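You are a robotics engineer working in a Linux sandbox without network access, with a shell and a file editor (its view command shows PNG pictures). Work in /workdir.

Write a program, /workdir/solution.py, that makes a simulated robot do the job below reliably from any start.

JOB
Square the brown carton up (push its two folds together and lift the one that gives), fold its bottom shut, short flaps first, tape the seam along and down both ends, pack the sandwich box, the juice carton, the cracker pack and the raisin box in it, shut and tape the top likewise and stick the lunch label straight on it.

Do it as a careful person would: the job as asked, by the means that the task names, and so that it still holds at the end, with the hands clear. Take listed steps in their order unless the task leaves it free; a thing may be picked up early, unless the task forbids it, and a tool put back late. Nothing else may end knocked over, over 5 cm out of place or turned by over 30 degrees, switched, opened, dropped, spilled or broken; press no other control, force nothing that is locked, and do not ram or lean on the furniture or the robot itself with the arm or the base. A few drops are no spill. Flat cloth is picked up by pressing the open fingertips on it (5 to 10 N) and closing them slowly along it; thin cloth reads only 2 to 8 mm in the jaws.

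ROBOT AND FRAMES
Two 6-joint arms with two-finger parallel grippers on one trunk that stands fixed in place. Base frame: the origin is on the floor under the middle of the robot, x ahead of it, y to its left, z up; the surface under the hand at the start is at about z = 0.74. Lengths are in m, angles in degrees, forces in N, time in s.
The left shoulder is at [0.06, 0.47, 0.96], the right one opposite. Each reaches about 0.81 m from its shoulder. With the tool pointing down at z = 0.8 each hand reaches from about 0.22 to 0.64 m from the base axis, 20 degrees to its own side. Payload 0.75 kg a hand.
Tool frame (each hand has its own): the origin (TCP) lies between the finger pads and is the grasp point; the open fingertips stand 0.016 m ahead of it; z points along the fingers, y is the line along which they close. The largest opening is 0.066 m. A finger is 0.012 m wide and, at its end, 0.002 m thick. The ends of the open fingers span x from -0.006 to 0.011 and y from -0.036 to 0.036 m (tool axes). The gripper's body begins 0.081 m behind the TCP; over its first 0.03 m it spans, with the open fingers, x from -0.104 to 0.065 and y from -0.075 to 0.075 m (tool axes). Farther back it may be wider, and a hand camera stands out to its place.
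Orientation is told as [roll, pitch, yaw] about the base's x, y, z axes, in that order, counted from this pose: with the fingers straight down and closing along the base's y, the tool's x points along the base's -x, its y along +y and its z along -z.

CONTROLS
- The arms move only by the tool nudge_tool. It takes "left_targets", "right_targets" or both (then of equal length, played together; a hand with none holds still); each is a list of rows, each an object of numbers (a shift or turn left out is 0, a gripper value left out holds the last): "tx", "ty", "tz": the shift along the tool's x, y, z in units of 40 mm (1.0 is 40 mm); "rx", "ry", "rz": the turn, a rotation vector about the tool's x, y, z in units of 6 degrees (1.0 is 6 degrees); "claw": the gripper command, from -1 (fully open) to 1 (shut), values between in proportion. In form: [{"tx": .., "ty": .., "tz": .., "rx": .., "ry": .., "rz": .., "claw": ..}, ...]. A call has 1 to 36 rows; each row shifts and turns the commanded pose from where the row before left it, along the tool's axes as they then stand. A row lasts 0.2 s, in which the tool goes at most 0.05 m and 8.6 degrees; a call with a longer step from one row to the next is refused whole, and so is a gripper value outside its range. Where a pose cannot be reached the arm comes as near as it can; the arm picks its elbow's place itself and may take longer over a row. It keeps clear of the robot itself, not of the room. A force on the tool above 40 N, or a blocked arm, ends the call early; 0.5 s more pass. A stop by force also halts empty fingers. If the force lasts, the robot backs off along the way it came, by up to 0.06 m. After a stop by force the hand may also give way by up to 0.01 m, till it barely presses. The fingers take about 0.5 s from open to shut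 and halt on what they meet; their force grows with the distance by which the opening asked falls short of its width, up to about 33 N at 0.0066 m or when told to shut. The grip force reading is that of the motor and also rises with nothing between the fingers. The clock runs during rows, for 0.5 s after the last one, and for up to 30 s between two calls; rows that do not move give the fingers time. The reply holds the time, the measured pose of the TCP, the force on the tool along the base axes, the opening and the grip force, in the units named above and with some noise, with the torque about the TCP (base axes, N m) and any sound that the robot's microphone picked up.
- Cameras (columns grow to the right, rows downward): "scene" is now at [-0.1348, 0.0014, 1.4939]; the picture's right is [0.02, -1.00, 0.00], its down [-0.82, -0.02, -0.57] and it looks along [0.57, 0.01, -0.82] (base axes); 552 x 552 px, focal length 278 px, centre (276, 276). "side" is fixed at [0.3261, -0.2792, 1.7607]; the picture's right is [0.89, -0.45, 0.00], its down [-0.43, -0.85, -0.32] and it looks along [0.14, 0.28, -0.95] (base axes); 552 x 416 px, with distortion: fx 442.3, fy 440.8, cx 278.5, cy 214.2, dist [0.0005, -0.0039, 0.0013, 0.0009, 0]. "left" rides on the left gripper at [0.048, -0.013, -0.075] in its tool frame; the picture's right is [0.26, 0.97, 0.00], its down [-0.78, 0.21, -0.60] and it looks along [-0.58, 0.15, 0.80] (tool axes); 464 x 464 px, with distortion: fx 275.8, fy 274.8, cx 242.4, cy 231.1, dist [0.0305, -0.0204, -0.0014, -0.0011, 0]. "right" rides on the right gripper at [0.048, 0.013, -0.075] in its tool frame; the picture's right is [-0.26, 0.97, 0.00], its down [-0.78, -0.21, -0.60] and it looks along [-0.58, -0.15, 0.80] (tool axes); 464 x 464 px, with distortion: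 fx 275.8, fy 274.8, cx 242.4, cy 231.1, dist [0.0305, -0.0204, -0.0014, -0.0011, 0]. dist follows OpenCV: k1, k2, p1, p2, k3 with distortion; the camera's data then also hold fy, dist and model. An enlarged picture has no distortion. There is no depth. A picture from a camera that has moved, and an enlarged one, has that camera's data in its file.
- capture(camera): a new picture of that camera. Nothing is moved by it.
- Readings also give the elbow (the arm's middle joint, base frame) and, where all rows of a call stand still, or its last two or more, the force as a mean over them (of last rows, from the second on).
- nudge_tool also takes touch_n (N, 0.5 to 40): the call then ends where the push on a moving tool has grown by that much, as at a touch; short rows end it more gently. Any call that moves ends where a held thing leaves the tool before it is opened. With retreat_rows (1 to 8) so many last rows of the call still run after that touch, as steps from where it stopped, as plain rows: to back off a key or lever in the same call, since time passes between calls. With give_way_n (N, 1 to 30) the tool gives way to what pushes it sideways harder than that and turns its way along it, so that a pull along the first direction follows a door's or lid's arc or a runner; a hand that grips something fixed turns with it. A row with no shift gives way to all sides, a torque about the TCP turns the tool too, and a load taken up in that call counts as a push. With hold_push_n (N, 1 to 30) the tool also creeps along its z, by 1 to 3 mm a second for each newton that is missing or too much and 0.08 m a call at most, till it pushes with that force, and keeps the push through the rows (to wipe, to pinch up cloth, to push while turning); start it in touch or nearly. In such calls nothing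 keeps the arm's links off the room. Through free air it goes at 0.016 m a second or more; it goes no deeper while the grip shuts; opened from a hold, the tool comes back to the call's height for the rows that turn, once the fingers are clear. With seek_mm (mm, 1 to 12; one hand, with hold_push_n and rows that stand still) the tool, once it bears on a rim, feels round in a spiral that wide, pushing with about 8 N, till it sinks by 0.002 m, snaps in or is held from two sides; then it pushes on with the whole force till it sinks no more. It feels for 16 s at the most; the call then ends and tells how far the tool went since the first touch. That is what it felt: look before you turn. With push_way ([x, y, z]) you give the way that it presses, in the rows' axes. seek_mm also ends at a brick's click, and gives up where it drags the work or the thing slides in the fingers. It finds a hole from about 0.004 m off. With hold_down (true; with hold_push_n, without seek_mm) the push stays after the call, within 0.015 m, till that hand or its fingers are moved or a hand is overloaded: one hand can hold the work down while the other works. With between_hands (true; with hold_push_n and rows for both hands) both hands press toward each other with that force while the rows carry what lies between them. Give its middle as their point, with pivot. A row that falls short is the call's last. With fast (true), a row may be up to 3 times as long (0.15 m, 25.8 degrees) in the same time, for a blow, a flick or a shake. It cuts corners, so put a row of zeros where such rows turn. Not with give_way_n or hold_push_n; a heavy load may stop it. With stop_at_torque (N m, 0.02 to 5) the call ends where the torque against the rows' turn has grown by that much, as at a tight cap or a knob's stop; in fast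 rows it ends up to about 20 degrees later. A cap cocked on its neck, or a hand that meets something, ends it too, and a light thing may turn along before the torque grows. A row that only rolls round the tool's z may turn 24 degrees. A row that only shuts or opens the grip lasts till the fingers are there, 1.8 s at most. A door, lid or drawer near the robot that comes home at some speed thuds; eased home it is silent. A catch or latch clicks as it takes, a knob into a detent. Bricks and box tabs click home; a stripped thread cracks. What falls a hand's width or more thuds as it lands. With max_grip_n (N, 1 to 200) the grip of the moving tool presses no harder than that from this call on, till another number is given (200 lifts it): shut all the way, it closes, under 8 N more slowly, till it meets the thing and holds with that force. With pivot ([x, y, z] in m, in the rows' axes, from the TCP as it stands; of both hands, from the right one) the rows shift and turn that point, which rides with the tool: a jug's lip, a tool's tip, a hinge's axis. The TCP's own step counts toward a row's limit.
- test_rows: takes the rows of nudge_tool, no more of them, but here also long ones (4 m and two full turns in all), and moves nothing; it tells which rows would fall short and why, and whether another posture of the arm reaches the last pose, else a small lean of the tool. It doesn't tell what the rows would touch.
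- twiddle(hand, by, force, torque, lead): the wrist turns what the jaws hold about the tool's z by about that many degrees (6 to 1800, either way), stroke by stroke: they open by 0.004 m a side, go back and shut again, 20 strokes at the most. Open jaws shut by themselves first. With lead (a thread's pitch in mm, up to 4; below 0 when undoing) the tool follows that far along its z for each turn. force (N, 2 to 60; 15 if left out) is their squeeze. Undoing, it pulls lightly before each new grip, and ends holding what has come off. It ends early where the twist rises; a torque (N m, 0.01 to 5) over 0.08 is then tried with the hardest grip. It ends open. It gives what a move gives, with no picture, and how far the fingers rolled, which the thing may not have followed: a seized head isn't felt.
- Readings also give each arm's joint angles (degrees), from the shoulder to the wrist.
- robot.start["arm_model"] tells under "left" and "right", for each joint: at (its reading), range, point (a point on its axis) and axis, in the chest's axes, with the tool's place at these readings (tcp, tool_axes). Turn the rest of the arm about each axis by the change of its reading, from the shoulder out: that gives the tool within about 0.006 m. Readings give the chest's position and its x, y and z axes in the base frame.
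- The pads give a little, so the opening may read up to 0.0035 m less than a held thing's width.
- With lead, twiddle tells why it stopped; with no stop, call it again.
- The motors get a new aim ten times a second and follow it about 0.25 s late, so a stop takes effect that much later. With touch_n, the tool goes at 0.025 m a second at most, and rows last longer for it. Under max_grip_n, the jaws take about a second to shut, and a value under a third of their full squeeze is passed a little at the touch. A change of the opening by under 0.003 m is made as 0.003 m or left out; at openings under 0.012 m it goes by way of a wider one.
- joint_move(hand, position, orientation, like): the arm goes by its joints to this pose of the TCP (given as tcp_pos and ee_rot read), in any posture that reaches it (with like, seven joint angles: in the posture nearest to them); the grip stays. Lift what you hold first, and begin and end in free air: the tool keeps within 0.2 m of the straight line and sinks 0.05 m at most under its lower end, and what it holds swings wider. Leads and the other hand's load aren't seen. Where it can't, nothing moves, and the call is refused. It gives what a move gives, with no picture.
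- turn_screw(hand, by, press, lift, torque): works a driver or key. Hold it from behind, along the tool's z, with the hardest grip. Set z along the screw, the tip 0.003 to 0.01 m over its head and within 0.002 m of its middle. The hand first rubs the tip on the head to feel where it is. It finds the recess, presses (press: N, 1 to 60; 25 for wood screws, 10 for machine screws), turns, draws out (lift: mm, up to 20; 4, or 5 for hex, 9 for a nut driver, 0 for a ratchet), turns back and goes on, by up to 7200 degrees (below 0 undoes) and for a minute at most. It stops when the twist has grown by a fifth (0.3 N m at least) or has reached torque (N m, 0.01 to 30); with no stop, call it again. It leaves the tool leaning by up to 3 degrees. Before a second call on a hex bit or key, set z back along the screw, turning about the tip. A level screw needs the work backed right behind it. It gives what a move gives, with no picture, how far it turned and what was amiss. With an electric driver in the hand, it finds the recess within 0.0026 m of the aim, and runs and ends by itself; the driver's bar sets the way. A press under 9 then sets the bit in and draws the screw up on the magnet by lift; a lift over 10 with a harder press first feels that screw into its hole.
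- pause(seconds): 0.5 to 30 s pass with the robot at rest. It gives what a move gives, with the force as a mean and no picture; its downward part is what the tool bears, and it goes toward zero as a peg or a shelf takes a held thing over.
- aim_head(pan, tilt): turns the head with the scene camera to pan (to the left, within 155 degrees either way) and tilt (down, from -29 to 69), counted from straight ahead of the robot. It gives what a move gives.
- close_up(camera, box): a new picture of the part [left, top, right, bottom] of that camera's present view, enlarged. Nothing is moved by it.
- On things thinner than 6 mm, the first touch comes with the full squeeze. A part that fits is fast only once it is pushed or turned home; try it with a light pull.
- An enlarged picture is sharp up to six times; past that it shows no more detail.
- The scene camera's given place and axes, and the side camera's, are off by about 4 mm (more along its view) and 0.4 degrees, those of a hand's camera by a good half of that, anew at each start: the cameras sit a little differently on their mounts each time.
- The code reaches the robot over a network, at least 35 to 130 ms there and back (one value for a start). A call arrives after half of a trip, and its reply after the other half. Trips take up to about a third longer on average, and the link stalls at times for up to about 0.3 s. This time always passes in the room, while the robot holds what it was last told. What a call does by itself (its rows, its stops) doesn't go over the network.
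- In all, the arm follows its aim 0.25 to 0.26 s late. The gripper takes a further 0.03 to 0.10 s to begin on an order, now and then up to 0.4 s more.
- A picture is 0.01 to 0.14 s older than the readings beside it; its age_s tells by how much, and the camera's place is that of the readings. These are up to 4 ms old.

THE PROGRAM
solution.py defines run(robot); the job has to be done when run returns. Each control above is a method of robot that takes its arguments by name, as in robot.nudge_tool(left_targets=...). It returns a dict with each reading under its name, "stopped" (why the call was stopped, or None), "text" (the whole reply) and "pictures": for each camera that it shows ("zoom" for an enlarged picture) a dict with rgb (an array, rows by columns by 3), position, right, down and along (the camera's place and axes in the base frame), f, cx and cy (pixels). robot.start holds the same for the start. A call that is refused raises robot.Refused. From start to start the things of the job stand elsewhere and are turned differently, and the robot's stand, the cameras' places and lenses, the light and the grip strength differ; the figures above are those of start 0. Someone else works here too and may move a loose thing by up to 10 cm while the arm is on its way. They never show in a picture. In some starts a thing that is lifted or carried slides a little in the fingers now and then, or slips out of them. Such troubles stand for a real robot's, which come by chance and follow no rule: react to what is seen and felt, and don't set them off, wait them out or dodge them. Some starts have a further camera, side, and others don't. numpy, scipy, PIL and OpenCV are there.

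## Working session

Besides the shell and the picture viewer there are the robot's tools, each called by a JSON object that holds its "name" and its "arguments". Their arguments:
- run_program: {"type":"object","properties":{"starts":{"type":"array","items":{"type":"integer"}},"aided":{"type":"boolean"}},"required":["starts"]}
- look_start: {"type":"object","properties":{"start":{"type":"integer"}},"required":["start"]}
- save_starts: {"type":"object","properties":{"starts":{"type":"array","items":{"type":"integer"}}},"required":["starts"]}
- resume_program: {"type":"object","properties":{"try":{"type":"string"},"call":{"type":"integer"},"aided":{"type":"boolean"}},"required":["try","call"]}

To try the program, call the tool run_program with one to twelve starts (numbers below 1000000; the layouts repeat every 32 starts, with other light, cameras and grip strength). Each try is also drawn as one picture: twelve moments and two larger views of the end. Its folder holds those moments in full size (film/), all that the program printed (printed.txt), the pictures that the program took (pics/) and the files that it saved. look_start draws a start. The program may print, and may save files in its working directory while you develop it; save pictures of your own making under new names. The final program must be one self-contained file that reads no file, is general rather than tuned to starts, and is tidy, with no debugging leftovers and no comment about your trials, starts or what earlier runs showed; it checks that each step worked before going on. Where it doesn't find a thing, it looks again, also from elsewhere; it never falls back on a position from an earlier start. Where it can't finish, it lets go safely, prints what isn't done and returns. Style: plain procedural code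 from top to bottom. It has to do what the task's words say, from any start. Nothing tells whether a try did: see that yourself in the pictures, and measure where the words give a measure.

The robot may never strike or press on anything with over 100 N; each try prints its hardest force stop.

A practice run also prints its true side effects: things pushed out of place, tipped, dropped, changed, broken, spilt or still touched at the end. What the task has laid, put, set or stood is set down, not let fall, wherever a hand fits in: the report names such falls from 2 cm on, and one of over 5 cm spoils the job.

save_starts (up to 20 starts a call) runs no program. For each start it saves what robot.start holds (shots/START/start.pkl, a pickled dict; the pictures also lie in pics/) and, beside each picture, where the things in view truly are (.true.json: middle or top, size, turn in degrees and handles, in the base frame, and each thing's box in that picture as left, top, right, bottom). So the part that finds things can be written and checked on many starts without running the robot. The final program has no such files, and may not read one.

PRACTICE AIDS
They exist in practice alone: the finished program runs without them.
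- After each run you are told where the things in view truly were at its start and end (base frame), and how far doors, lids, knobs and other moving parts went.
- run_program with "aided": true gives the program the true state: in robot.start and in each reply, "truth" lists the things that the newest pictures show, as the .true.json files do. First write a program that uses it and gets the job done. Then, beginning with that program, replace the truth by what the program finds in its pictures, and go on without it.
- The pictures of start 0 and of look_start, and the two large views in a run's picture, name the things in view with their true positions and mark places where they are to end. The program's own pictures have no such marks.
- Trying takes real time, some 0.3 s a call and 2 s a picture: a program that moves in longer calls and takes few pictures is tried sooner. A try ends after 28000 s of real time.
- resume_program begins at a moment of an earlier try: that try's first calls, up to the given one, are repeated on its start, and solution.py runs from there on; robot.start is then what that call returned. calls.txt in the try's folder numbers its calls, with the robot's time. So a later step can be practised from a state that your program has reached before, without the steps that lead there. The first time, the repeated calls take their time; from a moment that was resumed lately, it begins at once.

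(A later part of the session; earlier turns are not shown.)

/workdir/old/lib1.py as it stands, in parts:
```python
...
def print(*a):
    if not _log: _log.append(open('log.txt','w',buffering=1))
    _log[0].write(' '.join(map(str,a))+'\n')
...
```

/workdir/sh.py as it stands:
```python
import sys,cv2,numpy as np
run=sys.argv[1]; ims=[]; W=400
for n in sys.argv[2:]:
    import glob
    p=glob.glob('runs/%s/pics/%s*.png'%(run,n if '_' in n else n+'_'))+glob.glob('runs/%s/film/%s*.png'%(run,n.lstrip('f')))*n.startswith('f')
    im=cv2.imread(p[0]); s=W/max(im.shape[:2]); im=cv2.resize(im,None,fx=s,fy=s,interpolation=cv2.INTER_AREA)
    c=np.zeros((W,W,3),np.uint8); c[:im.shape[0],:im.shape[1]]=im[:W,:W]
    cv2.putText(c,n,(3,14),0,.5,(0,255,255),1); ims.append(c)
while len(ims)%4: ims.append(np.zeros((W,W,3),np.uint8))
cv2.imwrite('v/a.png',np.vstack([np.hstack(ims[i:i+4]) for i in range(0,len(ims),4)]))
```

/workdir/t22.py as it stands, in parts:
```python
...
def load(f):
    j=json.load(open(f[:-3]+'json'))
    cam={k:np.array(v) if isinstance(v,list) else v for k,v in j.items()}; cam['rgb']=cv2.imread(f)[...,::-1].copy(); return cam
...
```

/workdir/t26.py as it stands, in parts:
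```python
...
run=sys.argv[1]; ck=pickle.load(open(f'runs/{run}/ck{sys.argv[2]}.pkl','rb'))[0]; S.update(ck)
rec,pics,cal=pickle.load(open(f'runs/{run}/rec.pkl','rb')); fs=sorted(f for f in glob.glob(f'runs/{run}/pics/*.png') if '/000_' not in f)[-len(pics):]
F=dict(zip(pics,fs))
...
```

```bash
cd /workdir && sed -n 425,475p runs/113_start7020/calls.txt | tr '\n' ';'; python3 sh.py 113_start7020 483 484 485 486 489 503 504 505 507 509 511 513; cat src/55_tape.py src/30_things.py src/80_run.py
```

```text
425 839.0 s pause;426 841.2 s nudge_tool;427 842.5 s nudge_tool;428 845.7 s nudge_tool;429 849.4 s nudge_tool;430 851.1 s joint_move;431 854.2 s nudge_tool;432 854.4 s close_up;433 855.8 s close_up;434 857.1 s close_up;435 857.4 s close_up;436 861.4 s nudge_tool;437 862.4 s nudge_tool;438 862.5 s capture;439 863.8 s nudge_tool;440 865.1 s nudge_tool;441 867.9 s nudge_tool;442 872.2 s nudge_tool;443 873.0 s joint_move;444 874.5 s nudge_tool;445 876.3 s nudge_tool;446 877.1 s joint_move;447 879.0 s nudge_tool;448 880.8 s nudge_tool;449 882.1 s nudge_tool;450 885.2 s nudge_tool;451 885.3 s close_up;452 886.6 s close_up;453 886.9 s close_up;454 888.6 s nudge_tool;455 888.7 s capture;456 892.0 s nudge_tool;457 892.1 s capture;458 897.6 s nudge_tool;459 897.7 s capture;460 900.8 s nudge_tool;461 900.9 s capture;462 903.9 s nudge_tool;463 904.0 s capture;464 909.1 s nudge_tool;465 909.3 s capture;466 910.3 s joint_move;467 911.7 s nudge_tool;468 913.5 s nudge_tool;469 914.4 s joint_move;470 915.6 s nudge_tool;471 917.5 s nudge_tool;472 918.8 s nudge_tool;473 921.4 s nudge_tool;474 921.6 s close_up;475 922.9 s close_up;

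# ------------------------------------------------------------------- taping

GUN_POINTS = np.vstack([HANDLE[0], ROLL[0, ::3], ROLL[0, 1::3], drum(*ROLLER[:2], 0.014, -0.029, 0.029)[0, ::3]])
NOSE_DOWN = np.column_stack([-Z, X, -Y])
TAPING_PLACE = vec(0.355, -0.05, -28)


def hanging(droop_angle=48):
    """The gun in the tool's axes, as it hangs from the fingers."""
    R = np.column_stack([vec(cosd(droop_angle), 0, sind(droop_angle)), -Y, vec(sind(droop_angle), 0, -cosd(droop_angle))])
    return vec(0, 0, 0.006) + R @ vec(0.047, 0.0165, 0.014), R


def gun_grasp(gun, lean=0):
    return compose(gun, (vec(-0.053, -0.017, -0.005 + 0.02 * sind(lean)), rx(-lean) @ np.diag([1, -1, -1])))


def gun_arc(gun):
    """The hand's way from the gun lying flat to the gun hanging free, its nose staying on the table at first."""
    grasp, nose = gun_grasp(gun), gun[1][:, 0]
    return [shifted(grasp, 0.22 * sind(a) * Z + 0.2 * (1 - cosd(a)) * nose) for a in range(0, 51, 10)] + [shifted(grasp, 0.24 * Z + 0.06 * nose)]


def off_body(pose):
    return gap_to(placed(pose, GRIPPER), BODY)


def grip_gun(lean):
    """Shut the fingers lightly on the handle, after a look from close by."""
    grasp = gun_grasp(S["at"]["gun"], lean)
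    approach("right", [shifted(grasp, 0.09 * Z), grasp], grip=0.066)
    go("right", shifted(grasp, 0.045 * Z))
    cam = hand_picture("right")
    gun = settle(cam, gun_parts(cam), S["at"]["gun"], (0.003, 0.003, 0))
    note("gun", lean, (gun[0] - S["at"]["gun"][0]) * 1000, share(cam, colour(cam, "red"), placed(gun, HANDLE)))
    if norm(gun[0] - S["at"]["gun"][0]) > 0.02 or share(cam, colour(cam, "red"), placed(gun, HANDLE)) < 0.6:
        raise Trouble("the tape gun has been moved")
    note_gun(gun)
    go("right", shifted(gun_grasp(gun, lean), 0.035 * Z), grip=0.042 + lean / 3000, least=3)
    go("right", gun_grasp(gun, lean), speed=0.06)
    width = jaws("right", 0, 6, max_grip_n=15)
    note("gun width", width)
    if not 0.015 < width < 0.027 + lean / 2000:
        raise Trouble("the fingers have missed the tape gun's handle")


def slide_gun(goal):
    """Slide the gun over the table; the fingers lean where it lies too near the robot to be taken from straight above."""
    lean = max(range(0, 21, 4), key=lambda lean: min(0.01, off_body(gun_grasp(S["at"]["gun"], lean))))
    grip_gun(lean)
    go("right", gun_grasp(goal, lean), speed=0.04, spin=12)
    jaws("right", 0.05, max_grip_n=200)
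    note_gun(goal)
    step("right", 0.09 * Z)


def room_for_gun(gun, carton):
    """How far the gun's handle and the hand on it stay from the shut carton."""
    return gap_to(np.vstack([placed(gun, HANDLE[0]), placed(gun_grasp(gun), GRIPPER)]), [(shifted(carton, (LID - 1) * Z), vec(END, FLANK, 1))])


def make_room():
    """Slide the gun aside for the time being if it lies too near the place for taping."""
    def cost(gun):
        others = crowding(placed(gun, GUN_POINTS), 0.02, ("carton", "gun", "gun handle")) + lack(off_body(gun_grasp(gun)), 0.015)
        return lack(room_for_gun(gun, carton), 0.035) + others + 30 * norm(gun[0] - p)

    look_for_gun()
    carton, (p, R) = lying(TAPING_PLACE, ON_FLAPS), S["at"]["gun"]
    note("room", room_for_gun((p, R), carton))
    if room_for_gun((p, R), carton) < 0.015 and "gun's place" not in S:
        moves = product((0.02, 0.04, 0.06, 0.08), (-120, -105, -90, -75), (0, 10, 20))
        aside = min(((p + far * heading(way), R @ rz(yaw)) for far, way, yaw in moves), key=cost)
        slide_gun(aside)
        note("slid", numbers_of(S["at"]["gun"]) - numbers_of((p, R)))
        S["gun's place"] = p + (aside[0] - p) * min(1, 0.035 / norm(aside[0] - p)), aside[1]
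        park("right")
        look_for_gun()


def take_gun():
    for _ in range(3):
        park("right")
        look_for_gun()
        places = [shifted(S["at"]["gun"], out * S["at"]["gun"][1][:, 1]) for out in np.arange(0, 0.07, 0.003)]
        if off_body(gun_grasp(places[0])) > 0.004:
            break
        slide_gun(max(places[3:], key=lambda gun: min(0.01, off_body(gun_grasp(gun)))))
    grip_gun(0)
    take_up("right", "gun", placed(hanging(), GUN_POINTS), (0.42, vec(0.06, 0, 0.04)))
    del S["things"]["gun handle"]
    go("right", gun_arc(S["at"]["gun"])[1:], speed=0.07)
    jaws("right", 0, max_grip_n=200)


def gun_in_hand():
    """Hold the gun up before the head to see by what angle it droops in the fingers."""
    R = rz(-25) @ NOSE_DOWN
    approach("right", [compose((vec(0.2, -0.22, 0.93) - R @ ROLLER, R), inverse(hanging()))])
    cam, tool = head_picture(vec(0.2, -0.22, 1), 0.15), pose_of("right")
    strand = drum(*ROLLER[:2], ROLLER_RADIUS, -0.023, 0.025)
    strand[0, 8:16, :2] = 0.06, 0.045

    def solids(x):
        return placed(compose(tool, hanging(x[0])), np.concatenate([ROLL, strand])) + x[1] * cam["right"] + x[2] * cam["down"]

    tape = colour(cam, "tape")
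    x, _ = best_of(lambda x: under(cam, tape - 0.3, solids(x))[0], [vec(a, 0, 0) for a in (34, 48, 62)], (3, 0.004, 0.004))
    note("held", x, share(cam, tape, solids(x)), width_of("right"))
    if share(cam, tape, solids(x)) < 0.42 or not 30 < x[0] < 62 or norm(x[1:]) > 0.02:
        raise Trouble("the tape gun does not hang as it should")
    return x[0] + 1.4


def gun_slide():
    """As the hand's camera sees it: how far the gun droops, and how far it has slid toward its nose and toward its plate."""
    cam, tool = hand_picture("right"), pose_of("right")
    parts = gun_parts(cam)

    def score(x):
        gun = compose(tool, compose(hanging(x[0]), (vec(x[1] + 0.009, 0, -x[2] - 0.003), np.eye(3))))
        return sum(under(cam, weights, placed(gun, solids))[0] for weights, solids in parts)

    x = best_of(score, product((36, 48, 60), (-0.01, 0.005, 0.02), (0, 0.012, 0.024)), (3, 0.004, 0.004))[0]
    note("slide", x * (1, 1000, 1000))
    return x


def gun_rest():
    """Where the gun is laid down: where it lay, but after the top near its first place if it has been slid aside."""
    return S.get("gun's place", S["at"]["gun"]) if S["stance"] == "upright" else S["at"]["gun"]


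def lay_gun():
    gun, slide = gun_rest(), np.clip(gun_slide()[1:] + (0.001, -0.004), 0, 0.03)
    way = gun_arc(shifted(gun, slide[1] * Z - slide[0] * gun[1][:, 0]))[::-1]
    approach("right", way)
    go("right", way[1:3], speed=0.07)
    S["load"]["right"] = (0.0, np.zeros(3))
    go("right", way[3:], speed=0.07)
    jaws("right", 0.042)
    let_go("right")
    note_gun(gun)
    step("right", 0.1 * Z)


def rolling(carton, held, along, height, lean):
    """The tool pose that has the gun's roller here, its handle leaning so far toward the near end."""
    R = ry(-lean) @ NOSE_DOWN
    return compose(carton, compose((vec(along, 0, LID + height) - R @ ROLLER, R), inverse(held)))


def taping_way(carton, held):
    out, r = END + ROLLER_RADIUS, ROLLER_RADIUS
    stops = ((out + 0.015, 0.01, 0), (out + 0.015, -0.043, 0), (out, r, 0), (0.05, r, 15), (-END, r, 25),
             (-out - 0.008, r, 54), (-out - 0.014, -0.012, 56), (-out - 0.014, -0.047, 56), (-out - 0.06, 0.022, 35))
    return [rolling(carton, held, *at) for at in stops]


def bear_down(pose, push):
    """Press the roller down at this pose and follow till the flaps are met; returns how much lower they lie than thought."""
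    depth = 0.0
    for _ in range(2):
        go("right", shifted(pose, -depth * Z), push=push, speed=0.03, least=3)
        depth += np.clip((placed(aim_of("right"), S["point"]["right"]) - placed(pose_of("right"), S["point"]["right"]))[2], -0.008, 0.008)
    note("bear", round(depth * 1000, 1), force_on("right"))
    if depth > 0.014:
        raise Trouble("the roller has missed the carton")
    go("right", shifted(pose, -depth * Z), speed=0.03)
    return depth


def hold_flaps_shut():
    """Press the long flaps down with the left hand; returns the carton's pose, which that may shift."""
    over_flaps, on_flaps = across_seam(standing(), 0, -0.04, 0.06), across_seam(standing(), 0, -0.032)
    approach("left", [over_flaps, on_flaps], grip=0)
    confirm_carton()
    go("left", on_flaps, speed=0.05, push=-10 * Z)
    go("left", on_flaps, push=-20 * Z, least=3)
    place = fit_carton(carton_picture(), S["stance"], np.r_[S["carton"], S["skew"], SHUT], free=False)
    note("pressed", (place[:3] - S["carton"]) * (1000, 1000, 1), place[:3], tr())
    note_carton(S["stance"], place, S["skew"], (90, 90, 70, 70))
    return standing()


def draw_tape(droop_angle):
    """Hold the flaps shut with the left hand and roll the tape up the far end, along the seam and down the near end."""
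    carton = hold_flaps_shut()
    u, w = carton[1][:, 0], carton[1][:, 1]
    out, r = END + ROLLER_RADIUS, ROLLER_RADIUS

    def at(along, height, lean, aside=0.003):
        return shifted(rolling(carton, hanging(droop_angle - lean / 20), along, height, lean), aside * w)

    S["point"]["right"] = placed(hanging(droop_angle), ROLLER)
    approach("right", taping_way(carton, hanging(droop_angle)))
    if np.any(gun_slide()[1:] > (0.018, 0.01)):
        raise Trouble("the tape gun has slid in the fingers")
    go("right", at(out + 0.015, -0.037, 0), speed=0.07)
    wg("free")
    note("free", 1000 * (pose_of("right")[0] - aim_of("right")[0]))
    check_free("right", 0.009)
    go("right", at(out, -0.037, 0), speed=0.03, push=-10 * u, least=4)
    wg("touch")
    go("right", at(out, 0.006, 0), speed=0.03)
    wg("up")
    go("right", at(out, r + 0.006, 0), push=-2 * u, least=4)
    wg("corner")
    go("right", [at(out - 0.006, r + 0.01, 2), at(END - 0.016, r + 0.007, 6)], speed=0.03, push=-3 * u)
    wg("over")
    top = r - bear_down(at(END - 0.018, r, 8), -12 * Z - 3 * u)
    wg("top")
    go("right", at(0.05, top, 15), speed=0.04)
    go("left", across_seam(carton, 0, -0.032, 0.006), push=0 * Z, least=2)
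    go("left", across_seam(carton, 0.02, 0.045, 0.03))
    go("left", across_seam(carton, 0.02, 0.045), speed=0.05)
    go("left", across_seam(carton, 0.02, 0.045), push=-15 * Z, least=3)
    top -= bear_down(at(0.05, top, 15), -12 * Z - 3 * u)
    wg("mid")
    go("right", [at(0, top, 18), at(-END + 0.004, top, 22)], speed=0.04)
    wg("end")
    go("right", at(-END, top, 50), push=-6 * Z)
    wg("edge")
    go("right", at(-out - 0.008, r + 0.003, 54), speed=0.03, push=-2 * Z)
    for first, last, aside in ((-0.012, -0.012, 0.012), (-0.024, -0.045, 0.018)):  # the push sways the gun to the right
        go("right", at(-out - 0.014, first, 56, aside - 0.008), speed=0.04, push=0 * Z)
        go("right", at(-out, first, 56, aside), speed=0.03, push=10 * u, least=3)
        wg("wall")
        go("right", at(-out, last, 56, aside), speed=0.03)
        wg("down")
        go("right", at(-out - 0.014, last, 56, 0.01), speed=0.04, push=0 * Z, least=2)
    go("right", [at(-out - 0.06, 0.022, 35), at(-out - 0.06, 0.075, 20)], speed=0.06)
    S["point"]["right"] = 0.016 * Z
    go("left", across_seam(carton, 0.02, 0.045, 0.03), push=0 * Z)
    step("left", 0.05 * Z + 0.05 * w)


def tape_shown(cam, carton, spots):
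    """For each of these places on the carton's middle line, whether its colour differs from the card on both sides."""
    picture = np.log(cv2.GaussianBlur(cam["rgb"].astype(np.float32), (0, 0), 1.5) + 5)
    at = project(cam, placed(carton, np.array(spots)[:, None] + np.outer((-0.012, 0.012, -0.042, 0.042), Y))) - 0.5
    colours = cv2.remap(picture, at.astype(np.float32), None, cv2.INTER_LINEAR)
    red, green, blue = (colours[:, :2] - colours[:, 2:]).mean(1).T
    note("tape", (np.linalg.norm([red - green, green - blue, (red + green + blue) / 9], axis=0) * 100).round().astype(int))
    return np.linalg.norm([red - green, green - blue, (red + green + blue) / 9], axis=0) > 0.04


def is_taped(carton):
    """See the tape along the seam and down the near end from the head, and down the far end from the right hand."""
    cam, end = head_picture(carton[0] + LID * Z, 0.15), placed(carton, vec(END, 0, 0.03))
    seam = tape_shown(cam, carton, [(along, 0, LID) for along in np.linspace(-0.095, 0.095, 20)])
    near = tape_shown(cam, carton, [(-END, 0, height) for height in (0.04, 0.032, 0.024)])
    views = [looking_at("right", end, heading(S["carton"][2] + azimuth, tilt), 0.24) for azimuth in (120, 140, 160) for tilt in (35, 50)]
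    approach("right", [min(views, key=lambda pose: strain("right", [pose], ()))], grip=0.066)
    far = tape_shown(hand_picture("right"), carton, [(END, 0, height) for height in (0.04, 0.032, 0.024)])
    return seam.mean() > 0.85 and near.all() and far.all()


def tape_seam(stance):
    if not fold_long_flaps(stance):
        return False
    if min(S["flaps"][2:]) > 75:
        if is_taped(standing()):
            return True
        if S["done"].count(stance + " strip") >= 3:
            S["doubts"].append(f"the tape may not be whole on the side that was up with the carton {stance}")
            return True
    take_gun()
    draw_tape(gun_in_hand())
    S["done"].append(stance + " strip")
    lay_gun()
    S["flaps"][:] = SHUT


# --------------------------------------------------------- the loose things

def block(centre, sides):
    return (centre + (CORNERS - 0.5) * sides)[None]


def drum(x, y, radius, low, high):
    return np.array([[(x + radius * cosd(a), y + radius * sind(a), z) for a in range(0, 360, 18) for z in (low, high)]])


def lying(x, z):
    """The pose of a thing from its place and yaw on the table."""
    return vec(x[0], x[1], z), rz(x[2])


def numbers_of(pose):
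    return vec(pose[0][0], pose[0][1], atand(pose[1][1, 0], pose[1][0, 0]))


PACKS = {"sandwich box": ("yellow", vec(0.125, 0.052, 0.04)), "juice carton": ("orange", vec(0.118, 0.047, 0.038)),
         "cracker pack": ("blue", vec(0.1, 0.045, 0.028)), "raisin box": ("red", vec(0.062, 0.042, 0.022))}
TRAY_TOP, GUN_LEVEL, LABEL_LEVEL = TABLE + 0.004, TABLE + 0.029, TABLE + 0.075
LEFT_SIDE, RIGHT_SIDE = vec(0.42, 0.33, TABLE), vec(0.43, -0.33, TABLE)
ROLLER, ROLLER_RADIUS = vec(0.1415, -0.0505, 0), 0.012
HANDLE = block(vec(-0.093, -0.017, 0), (0.128, 0.02, 0.03))
ROLL, HUB = drum(0.033, 0.0105, 0.054, -0.023, 0.025), drum(0.033, 0.0105, 0.037, 0.024, 0.025)
LABEL, LABEL_BAND = block(0 * X, (0.114, 0.076, 0)), block(0.045 * X, (0.024, 0.076, 0))


def settle(cam, parts, pose, steps=(0.004, 0.004, 2)):
    """The pose on the table, near this one, at which the solids of all parts best cover their weights."""
    def score(x):
        return sum(under(cam, weights, placed(lying(x, pose[0][2]), solids))[0] for weights, solids in parts)

    return lying(climb(score, numbers_of(pose), steps)[0], pose[0][2])


def stands_out(cam, mask, pose, solid, margin):
    """How much more of the mask lies on the solid than on and round it."""
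    wider = solid + np.sign(solid - solid.mean(1)) * (margin, margin, 0)
    return share(cam, mask, placed(pose, solid)) - share(cam, mask, placed(pose, wider))


def pack_weights(cam, name, near):
    """Above zero on the patches of a pack's colour and of about its size, stripes and letters filled in; zero on the carton."""
    carton = grown(cover(cam, S["carton solids"]), 4)
    mask = np.zeros_like(carton)
    for patch in blobs(colour(cam, PACKS[name][0]) * ~carton, 30):
        if bounding_box(on_level(cam, np.argwhere(patch)[::3, ::-1], near[2]))[1] < 0.21:
            mask |= patch
    stripe = int(min(0.012 * cam["f"] / norm(near - cam["position"]), 35))
    return (grown(grown(mask, stripe), -stripe) - np.float32(0.3)) * ~carton


def find_pack(cam, name, near, radius):
    solid = block(0 * X, PACKS[name][1])
    near = vec(near[0], near[1], TRAY_TOP + PACKS[name][1][2] / 2)
    weights = pack_weights(cam, name, near)
    own = (weights > 0).astype(np.float32)
    starts = [vec(p[0], p[1], yaw) for p in scattered(cam, own, near, radius, 0.014) for yaw in range(0, 180, 30)]
    x, score = best_of(lambda x: stands_out(cam, own, lying(x, near[2]), solid, 0.018), starts, (0.008, 0.008, 8))
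    pose = settle(cam, [(weights, solid)], lying(x, near[2])) if score > 0.25 else None
    return pose if pose and share(cam, own, placed(pose, solid)) > 0.6 else None


def note_pack(name, pose):
    S["at"][name] = pose
    mark(name, pose, -PACKS[name][1] / 2, PACKS[name][1] / 2)


def look_for_packs():
    """Find the one blue thing, and then the other packs and the tray beside it."""
    blue = seek("cracker pack", lambda cam: find_pack(cam, "cracker pack", LEFT_SIDE, 0.36), "left", LEFT_SIDE, 0.34)[0]
    for name in PACKS:
        note_pack(name, seek(name, lambda cam: find_pack(cam, name, blue, 0.18), "left", blue, 0.24))
    a, b = S["at"]["sandwich box"][0], S["at"]["raisin box"][0]
    tray = vec(*(a + b)[:2] / 2, atand(*(a - b)[1::-1]))
    mark("tray", lying(tray, TABLE), (-0.148, -0.085, 0), (0.152, 0.085, 0.01))
    S["left edge"] = footprint(tray, (0.15, 0.085))[:, 1].max() + 0.04


def gun_parts(cam):
    red, tape = colour(cam, "red"), colour(cam, "tape")
    return [(2 * red - 1, HANDLE), (red - 0.5, HUB), (np.maximum(red, tape) - 0.5, ROLL)]


def find_gun(cam):
    red, tape = colour(cam, "red"), colour(cam, "tape")

    def score(x):
        pose = lying(x, GUN_LEVEL)
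        return stands_out(cam, red, pose, HANDLE, 0.02) + share(cam, red, placed(pose, HUB)) / 2 + share(cam, tape, placed(pose, ROLL))

    handles = scattered(cam, red, vec(0.35, -0.28, GUN_LEVEL), 0.3, 0.016)
    x, best = best_of(score, [vec(*(p - rz(yaw) @ HANDLE[0].mean(0))[:2], yaw) for p in handles for yaw in range(-150, -20, 15)], (0.008, 0.008, 4))
    return settle(cam, gun_parts(cam), lying(x, GUN_LEVEL)) if best > 1.15 else None


def note_gun(pose):
    S["at"]["gun"] = pose
    mark("gun", pose, (-0.03, -0.06, -0.029), (0.154, 0.065, 0.029))
    mark("gun handle", pose, (-0.157, -0.027, -0.029), (-0.03, -0.007, 0.015))


def look_for_gun():
    near = seek("tape gun", find_gun, "right", RIGHT_SIDE, 0.33)
    cam = head_picture(near[0], 0.18)
    note_gun(settle(cam, gun_parts(cam), near))


def label_parts(cam):
    green = colour(cam, "green")
    return [(np.maximum(green, hsv(cam)[2] > 0.68) - 0.5, LABEL), (green - 0.5, LABEL_BAND)]


def find_label(cam, near, radius, yaws=range(-75, 76, 15)):
    """The label lying level with this place; its x runs from the white end to the green one."""
    parts, bands = label_parts(cam), scattered(cam, colour(cam, "green"), near, radius, 0.01)
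    starts = [vec(*(p - 0.045 * heading(yaw))[:2], yaw) for p in bands for yaw in yaws]
    x, score = best_of(lambda x: sum(share(cam, weights, placed(lying(x, near[2]), solid)) for weights, solid in parts), starts, (0.006, 0.006, 6))
    return settle(cam, parts, lying(x, near[2])) if score > 0.45 else None


def look_for_feeder():
    near = seek("label", lambda cam: find_label(cam, vec(0.53, -0.3, LABEL_LEVEL), 0.3), "right", RIGHT_SIDE, 0.33)
    cam = head_picture(near[0], 0.11)
    S["at"]["label"] = settle(cam, label_parts(cam), near)
    mark("feeder", S["at"]["label"], (-0.057, -0.06, -0.075), (0.086, 0.06, 0.001))


def look_for_table_edge():
    """Find where the bright table top begins in front of the robot, and keep the work off its back."""
    plan, places = plan_view(head_picture(vec(0.3, 0, TABLE), 0.45), vec(0.3, 0), (0.14, 0.4), TABLE, 0.003)
    light = shades(plan)[2]
    bright = (light > 0.8 * np.percentile(light[:15], 85)).mean(1) > 0.1
    S["edge"] = places[np.argmin(np.r_[bright[:-1], False]), 0, 0]
    back = max(0.58, S["edge"] + 0.34, footprint(S["carton"], FLAT)[:, 0].max() + 0.01)
    mark("back", (back * X + TABLE * Z, np.eye(3)), (0, -0.22), (0.3, 0.21, 0.27))


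def look_for_brown_things():
    """Note what the head sees of the carton's colour that is not the carton."""
    cam = head_picture(vec(0.5, -0.03, TABLE + 0.08), 0.45)
    others = grown(grown(colour(cam, "card") > 0, -1), 3) & ~grown(cover(cam, flat_solids(*S["carton"])), 8)
    S["brown things"] = cam, others.astype(np.float32)


def survey():
    look_for_brown_things()
    look_for_table_edge()
    look_for_packs()
    look_for_gun()
    look_for_feeder()


# ------------------------------------------------------------------ the job

def withdraw():
    """After a mishap: free both hands, raise them, and put the tape gun back."""
    if S["holding"] not in (None, "label"):
        hand = next(iter(S["held"]))
        if width_of(hand) < 0.008:
            let_go(hand)
    for hand in HANDS:
        S["point"][hand] = 0.016 * Z
        take_stock(hand)
        with suppress(Trouble):
            wake(hand)
            if hand not in S["held"]:
                jaws(hand, min(width_of(hand) + 0.015, 0.066), max_grip_n=200)
            step(hand, 0.05 * Z - 0.02 * aim_of(hand)[1][:, 2], push=0 * Z, speed=0.06)
    if S["holding"] == "gun":
        lay_gun()
    park(*HANDS)


def put_back():
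    """Set down what is still held, where it was taken from."""
    for hand in list(S["held"]):
        approach(hand, [shifted(S["taken at"], 0.07 * Z), S["taken at"]])
        go(hand, S["taken at"], speed=0.05)
        jaws(hand, min(width_of(hand) + 0.02, 0.066))
        let_go(hand)


def see_to(step_of_job, *arguments):
    """Repeat a step till it is seen to be done; each round looks first and acts only if it has to."""
    why = "it does not come out right"
    for _ in range(12):
        try:
            if step_of_job(*arguments):
                return
        except MISHAPS as trouble:
            why = trouble
            note("TROUBLE", trouble)
            print(f"Starting the step anew, since {trouble}.")
            with suppress(*MISHAPS):
                withdraw()
    raise Trouble(why)


def get_ready():
    if "carton" not in S:
        calibrate()
    survey()
    return True


JOB = [("find the things", get_ready),
       ("square the carton up", square_up),
       ("stand it bottom up", stand_bottom_up),
       ("fold the short bottom flaps", fold_short_flaps, "bottom up"),
       ("turn it for taping", turn_for_taping, "bottom up"),
       ("fold the long bottom flaps", fold_long_flaps, "bottom up"),
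       ("tape the bottom", tape_seam, "bottom up"),
       ("lay it on its end", lay_on_end),
       ("stand it upright", stand_upright),
       *[("pack the " + name, pack, name) for name in PACKS],
       ("fold the short top flaps", fold_short_flaps, "upright"),
       ("turn it for taping", turn_for_taping, "upright"),
       ("fold the long top flaps", fold_long_flaps, "upright"),
       ("tape the top", tape_seam, "upright"),
       ("stick the label on", stick_label)]


def run(robot):
    begin(robot)
    for k, (_, *step_of_job) in enumerate(JOB):
        try:
            see_to(*step_of_job)
        except Trouble as trouble:
            for tidy_up in (put_back, withdraw):
                with suppress(*MISHAPS):
                    tidy_up()
            print(f"Stopped, since {trouble}. Not done:", "; ".join(name for name, *_ in JOB[k:]))
            return
    print("The carton is packed, taped and labelled" + "".join("; but " + doubt for doubt in S["doubts"]) + ".")
```

View /workdir/v/a.png

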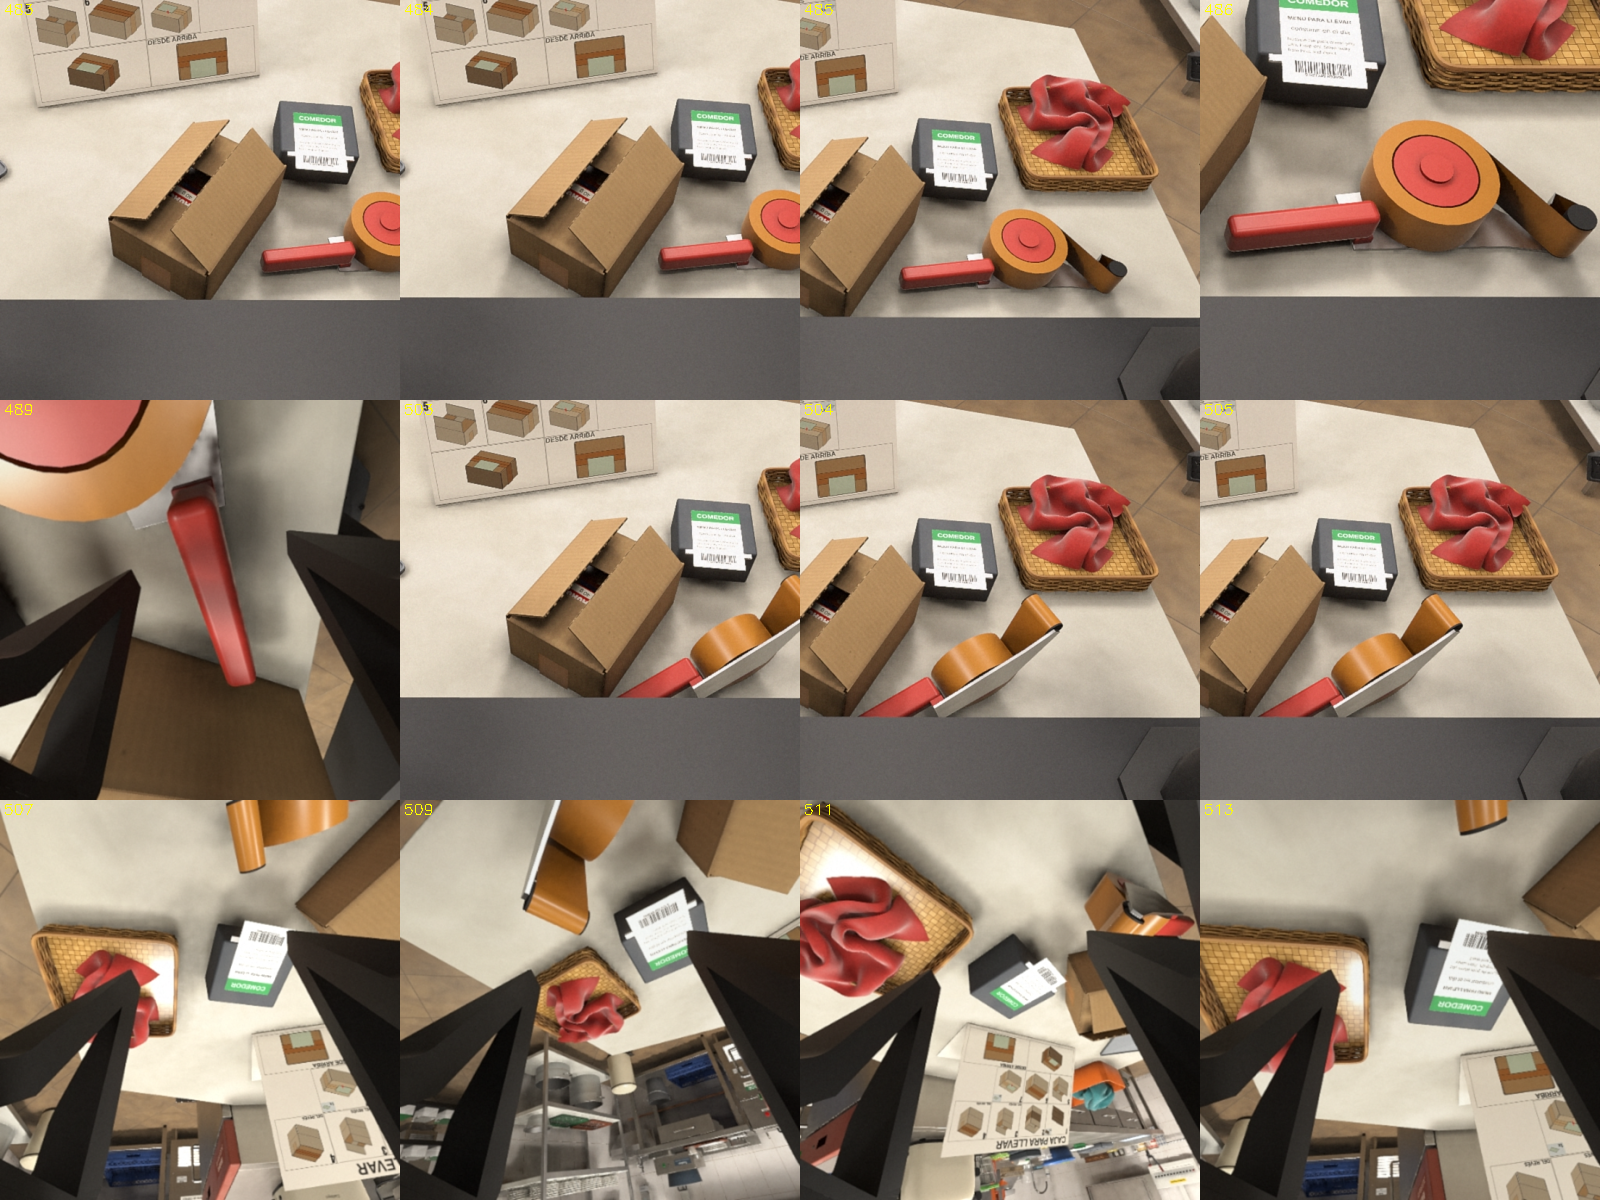

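```bash
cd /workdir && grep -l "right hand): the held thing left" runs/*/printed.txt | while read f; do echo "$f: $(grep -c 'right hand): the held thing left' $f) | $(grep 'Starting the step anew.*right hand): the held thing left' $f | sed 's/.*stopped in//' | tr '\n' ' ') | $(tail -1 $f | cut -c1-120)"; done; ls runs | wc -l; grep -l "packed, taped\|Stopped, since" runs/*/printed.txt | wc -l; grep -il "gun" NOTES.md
```

```text
runs/065_start1/printed.txt: 1 |  | Stopped, since a hand was stopped: stopped in row 11 (right hand): the held thing left the tool; the commanded pose is n
runs/097_start25/printed.txt: 1 |  row 14 (right hand): the held thing left the tool).  | The carton is packed, taped and labelled.
runs/100_start111/printed.txt: 1 |  row 19 (right hand): the held thing left the tool).  | The carton is packed, taped and labelled.
runs/101_start107/printed.txt: 1 |  row 6 (right hand): the held thing left the tool).  | The carton is packed, taped and labelled.
runs/113_start7020/printed.txt: 1 |  row 16 (right hand): the held thing left the tool).  | Stopped, since the tape gun is not to be seen. Not done: tape the top; stick the label on
225
141
NOTES.md
```

```bash
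cd /workdir && cat > vs.py <<'EOF'
import sys,os,glob,json,cv2,numpy as np
rows=[]
for run in sorted(glob.glob('runs/%s_*'%sys.argv[1])):
    pics=sorted((os.path.basename(p) for p in glob.glob(run+'/pics/*.png')),key=lambda n:int(n.split('_')[0]))
    sel=[]
    for i,n in enumerate(pics):
        if 'right' in n and int(n.split('_')[0])>100 and 'zoom' in pics[i-1]:
            c=json.load(open(run+'/pics/'+n[:-4]+'.json')); a=np.array(c['along']); p=c['position']
            if a[2]<-0.45 and a[1]>0.3 and 0.9<p[2]<1.06 and p[1]>-0.45 and p[0]>0.4: sel+=[pics[i-1],n]
    print(run,sel)
    sel=(sel[:2]+sel[-2:] if len(sel)>=4 else sel)+[pics[-1]]
    ims=[]
    for n in sel:
        im=cv2.imread(run+'/pics/'+n); s=330/max(im.shape[:2]); im=cv2.resize(im,None,fx=s,fy=s,interpolation=cv2.INTER_AREA)
        c=np.zeros((330,330,3),np.uint8); c[:im.shape[0],:im.shape[1]]=im[:330,:330]
        cv2.putText(c,run.split('start')[1]+' '+n[:-4],(3,14),0,.5,(255,0,0),2); ims.append(c)
    while len(ims)<5: ims.append(np.zeros((330,330,3),np.uint8))
    rows.append(np.hstack(ims))
cv2.imwrite('v/a.png',np.vstack(rows[:3]))
if len(rows)>3: cv2.imwrite('v/b.png',np.vstack(rows[3:6]))
EOF
python3 vs.py 112; python3 vs.py 113
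```

```text
runs/112_start1004 ['294_zoom.png', '296_right.png']
runs/112_start2021 ['283_zoom.png', '285_right.png', '521_zoom.png', '523_right.png']
runs/112_start28 ['275_zoom.png', '277_right.png', '513_zoom.png', '515_right.png']
runs/112_start29 ['291_zoom.png', '293_right.png', '528_zoom.png', '530_right.png']
runs/112_start30 ['274_zoom.png', '277_right.png', '513_zoom.png', '515_right.png']
runs/112_start31 ['302_zoom.png', '304_right.png', '539_zoom.png', '541_right.png']
runs/113_start3014 ['290_zoom.png', '293_right.png', '588_zoom.png', '590_right.png']
runs/113_start4042 ['274_zoom.png', '276_right.png', '554_zoom.png', '556_right.png']
runs/113_start5009 ['274_zoom.png', '276_right.png', '566_zoom.png', '568_right.png']
runs/113_start6003 ['274_zoom.png', '276_right.png', '511_zoom.png', '513_right.png']
runs/113_start7020 ['288_zoom.png', '290_right.png']
runs/113_start8023 ['289_zoom.png', '291_right.png', '527_zoom.png', '529_right.png']
```

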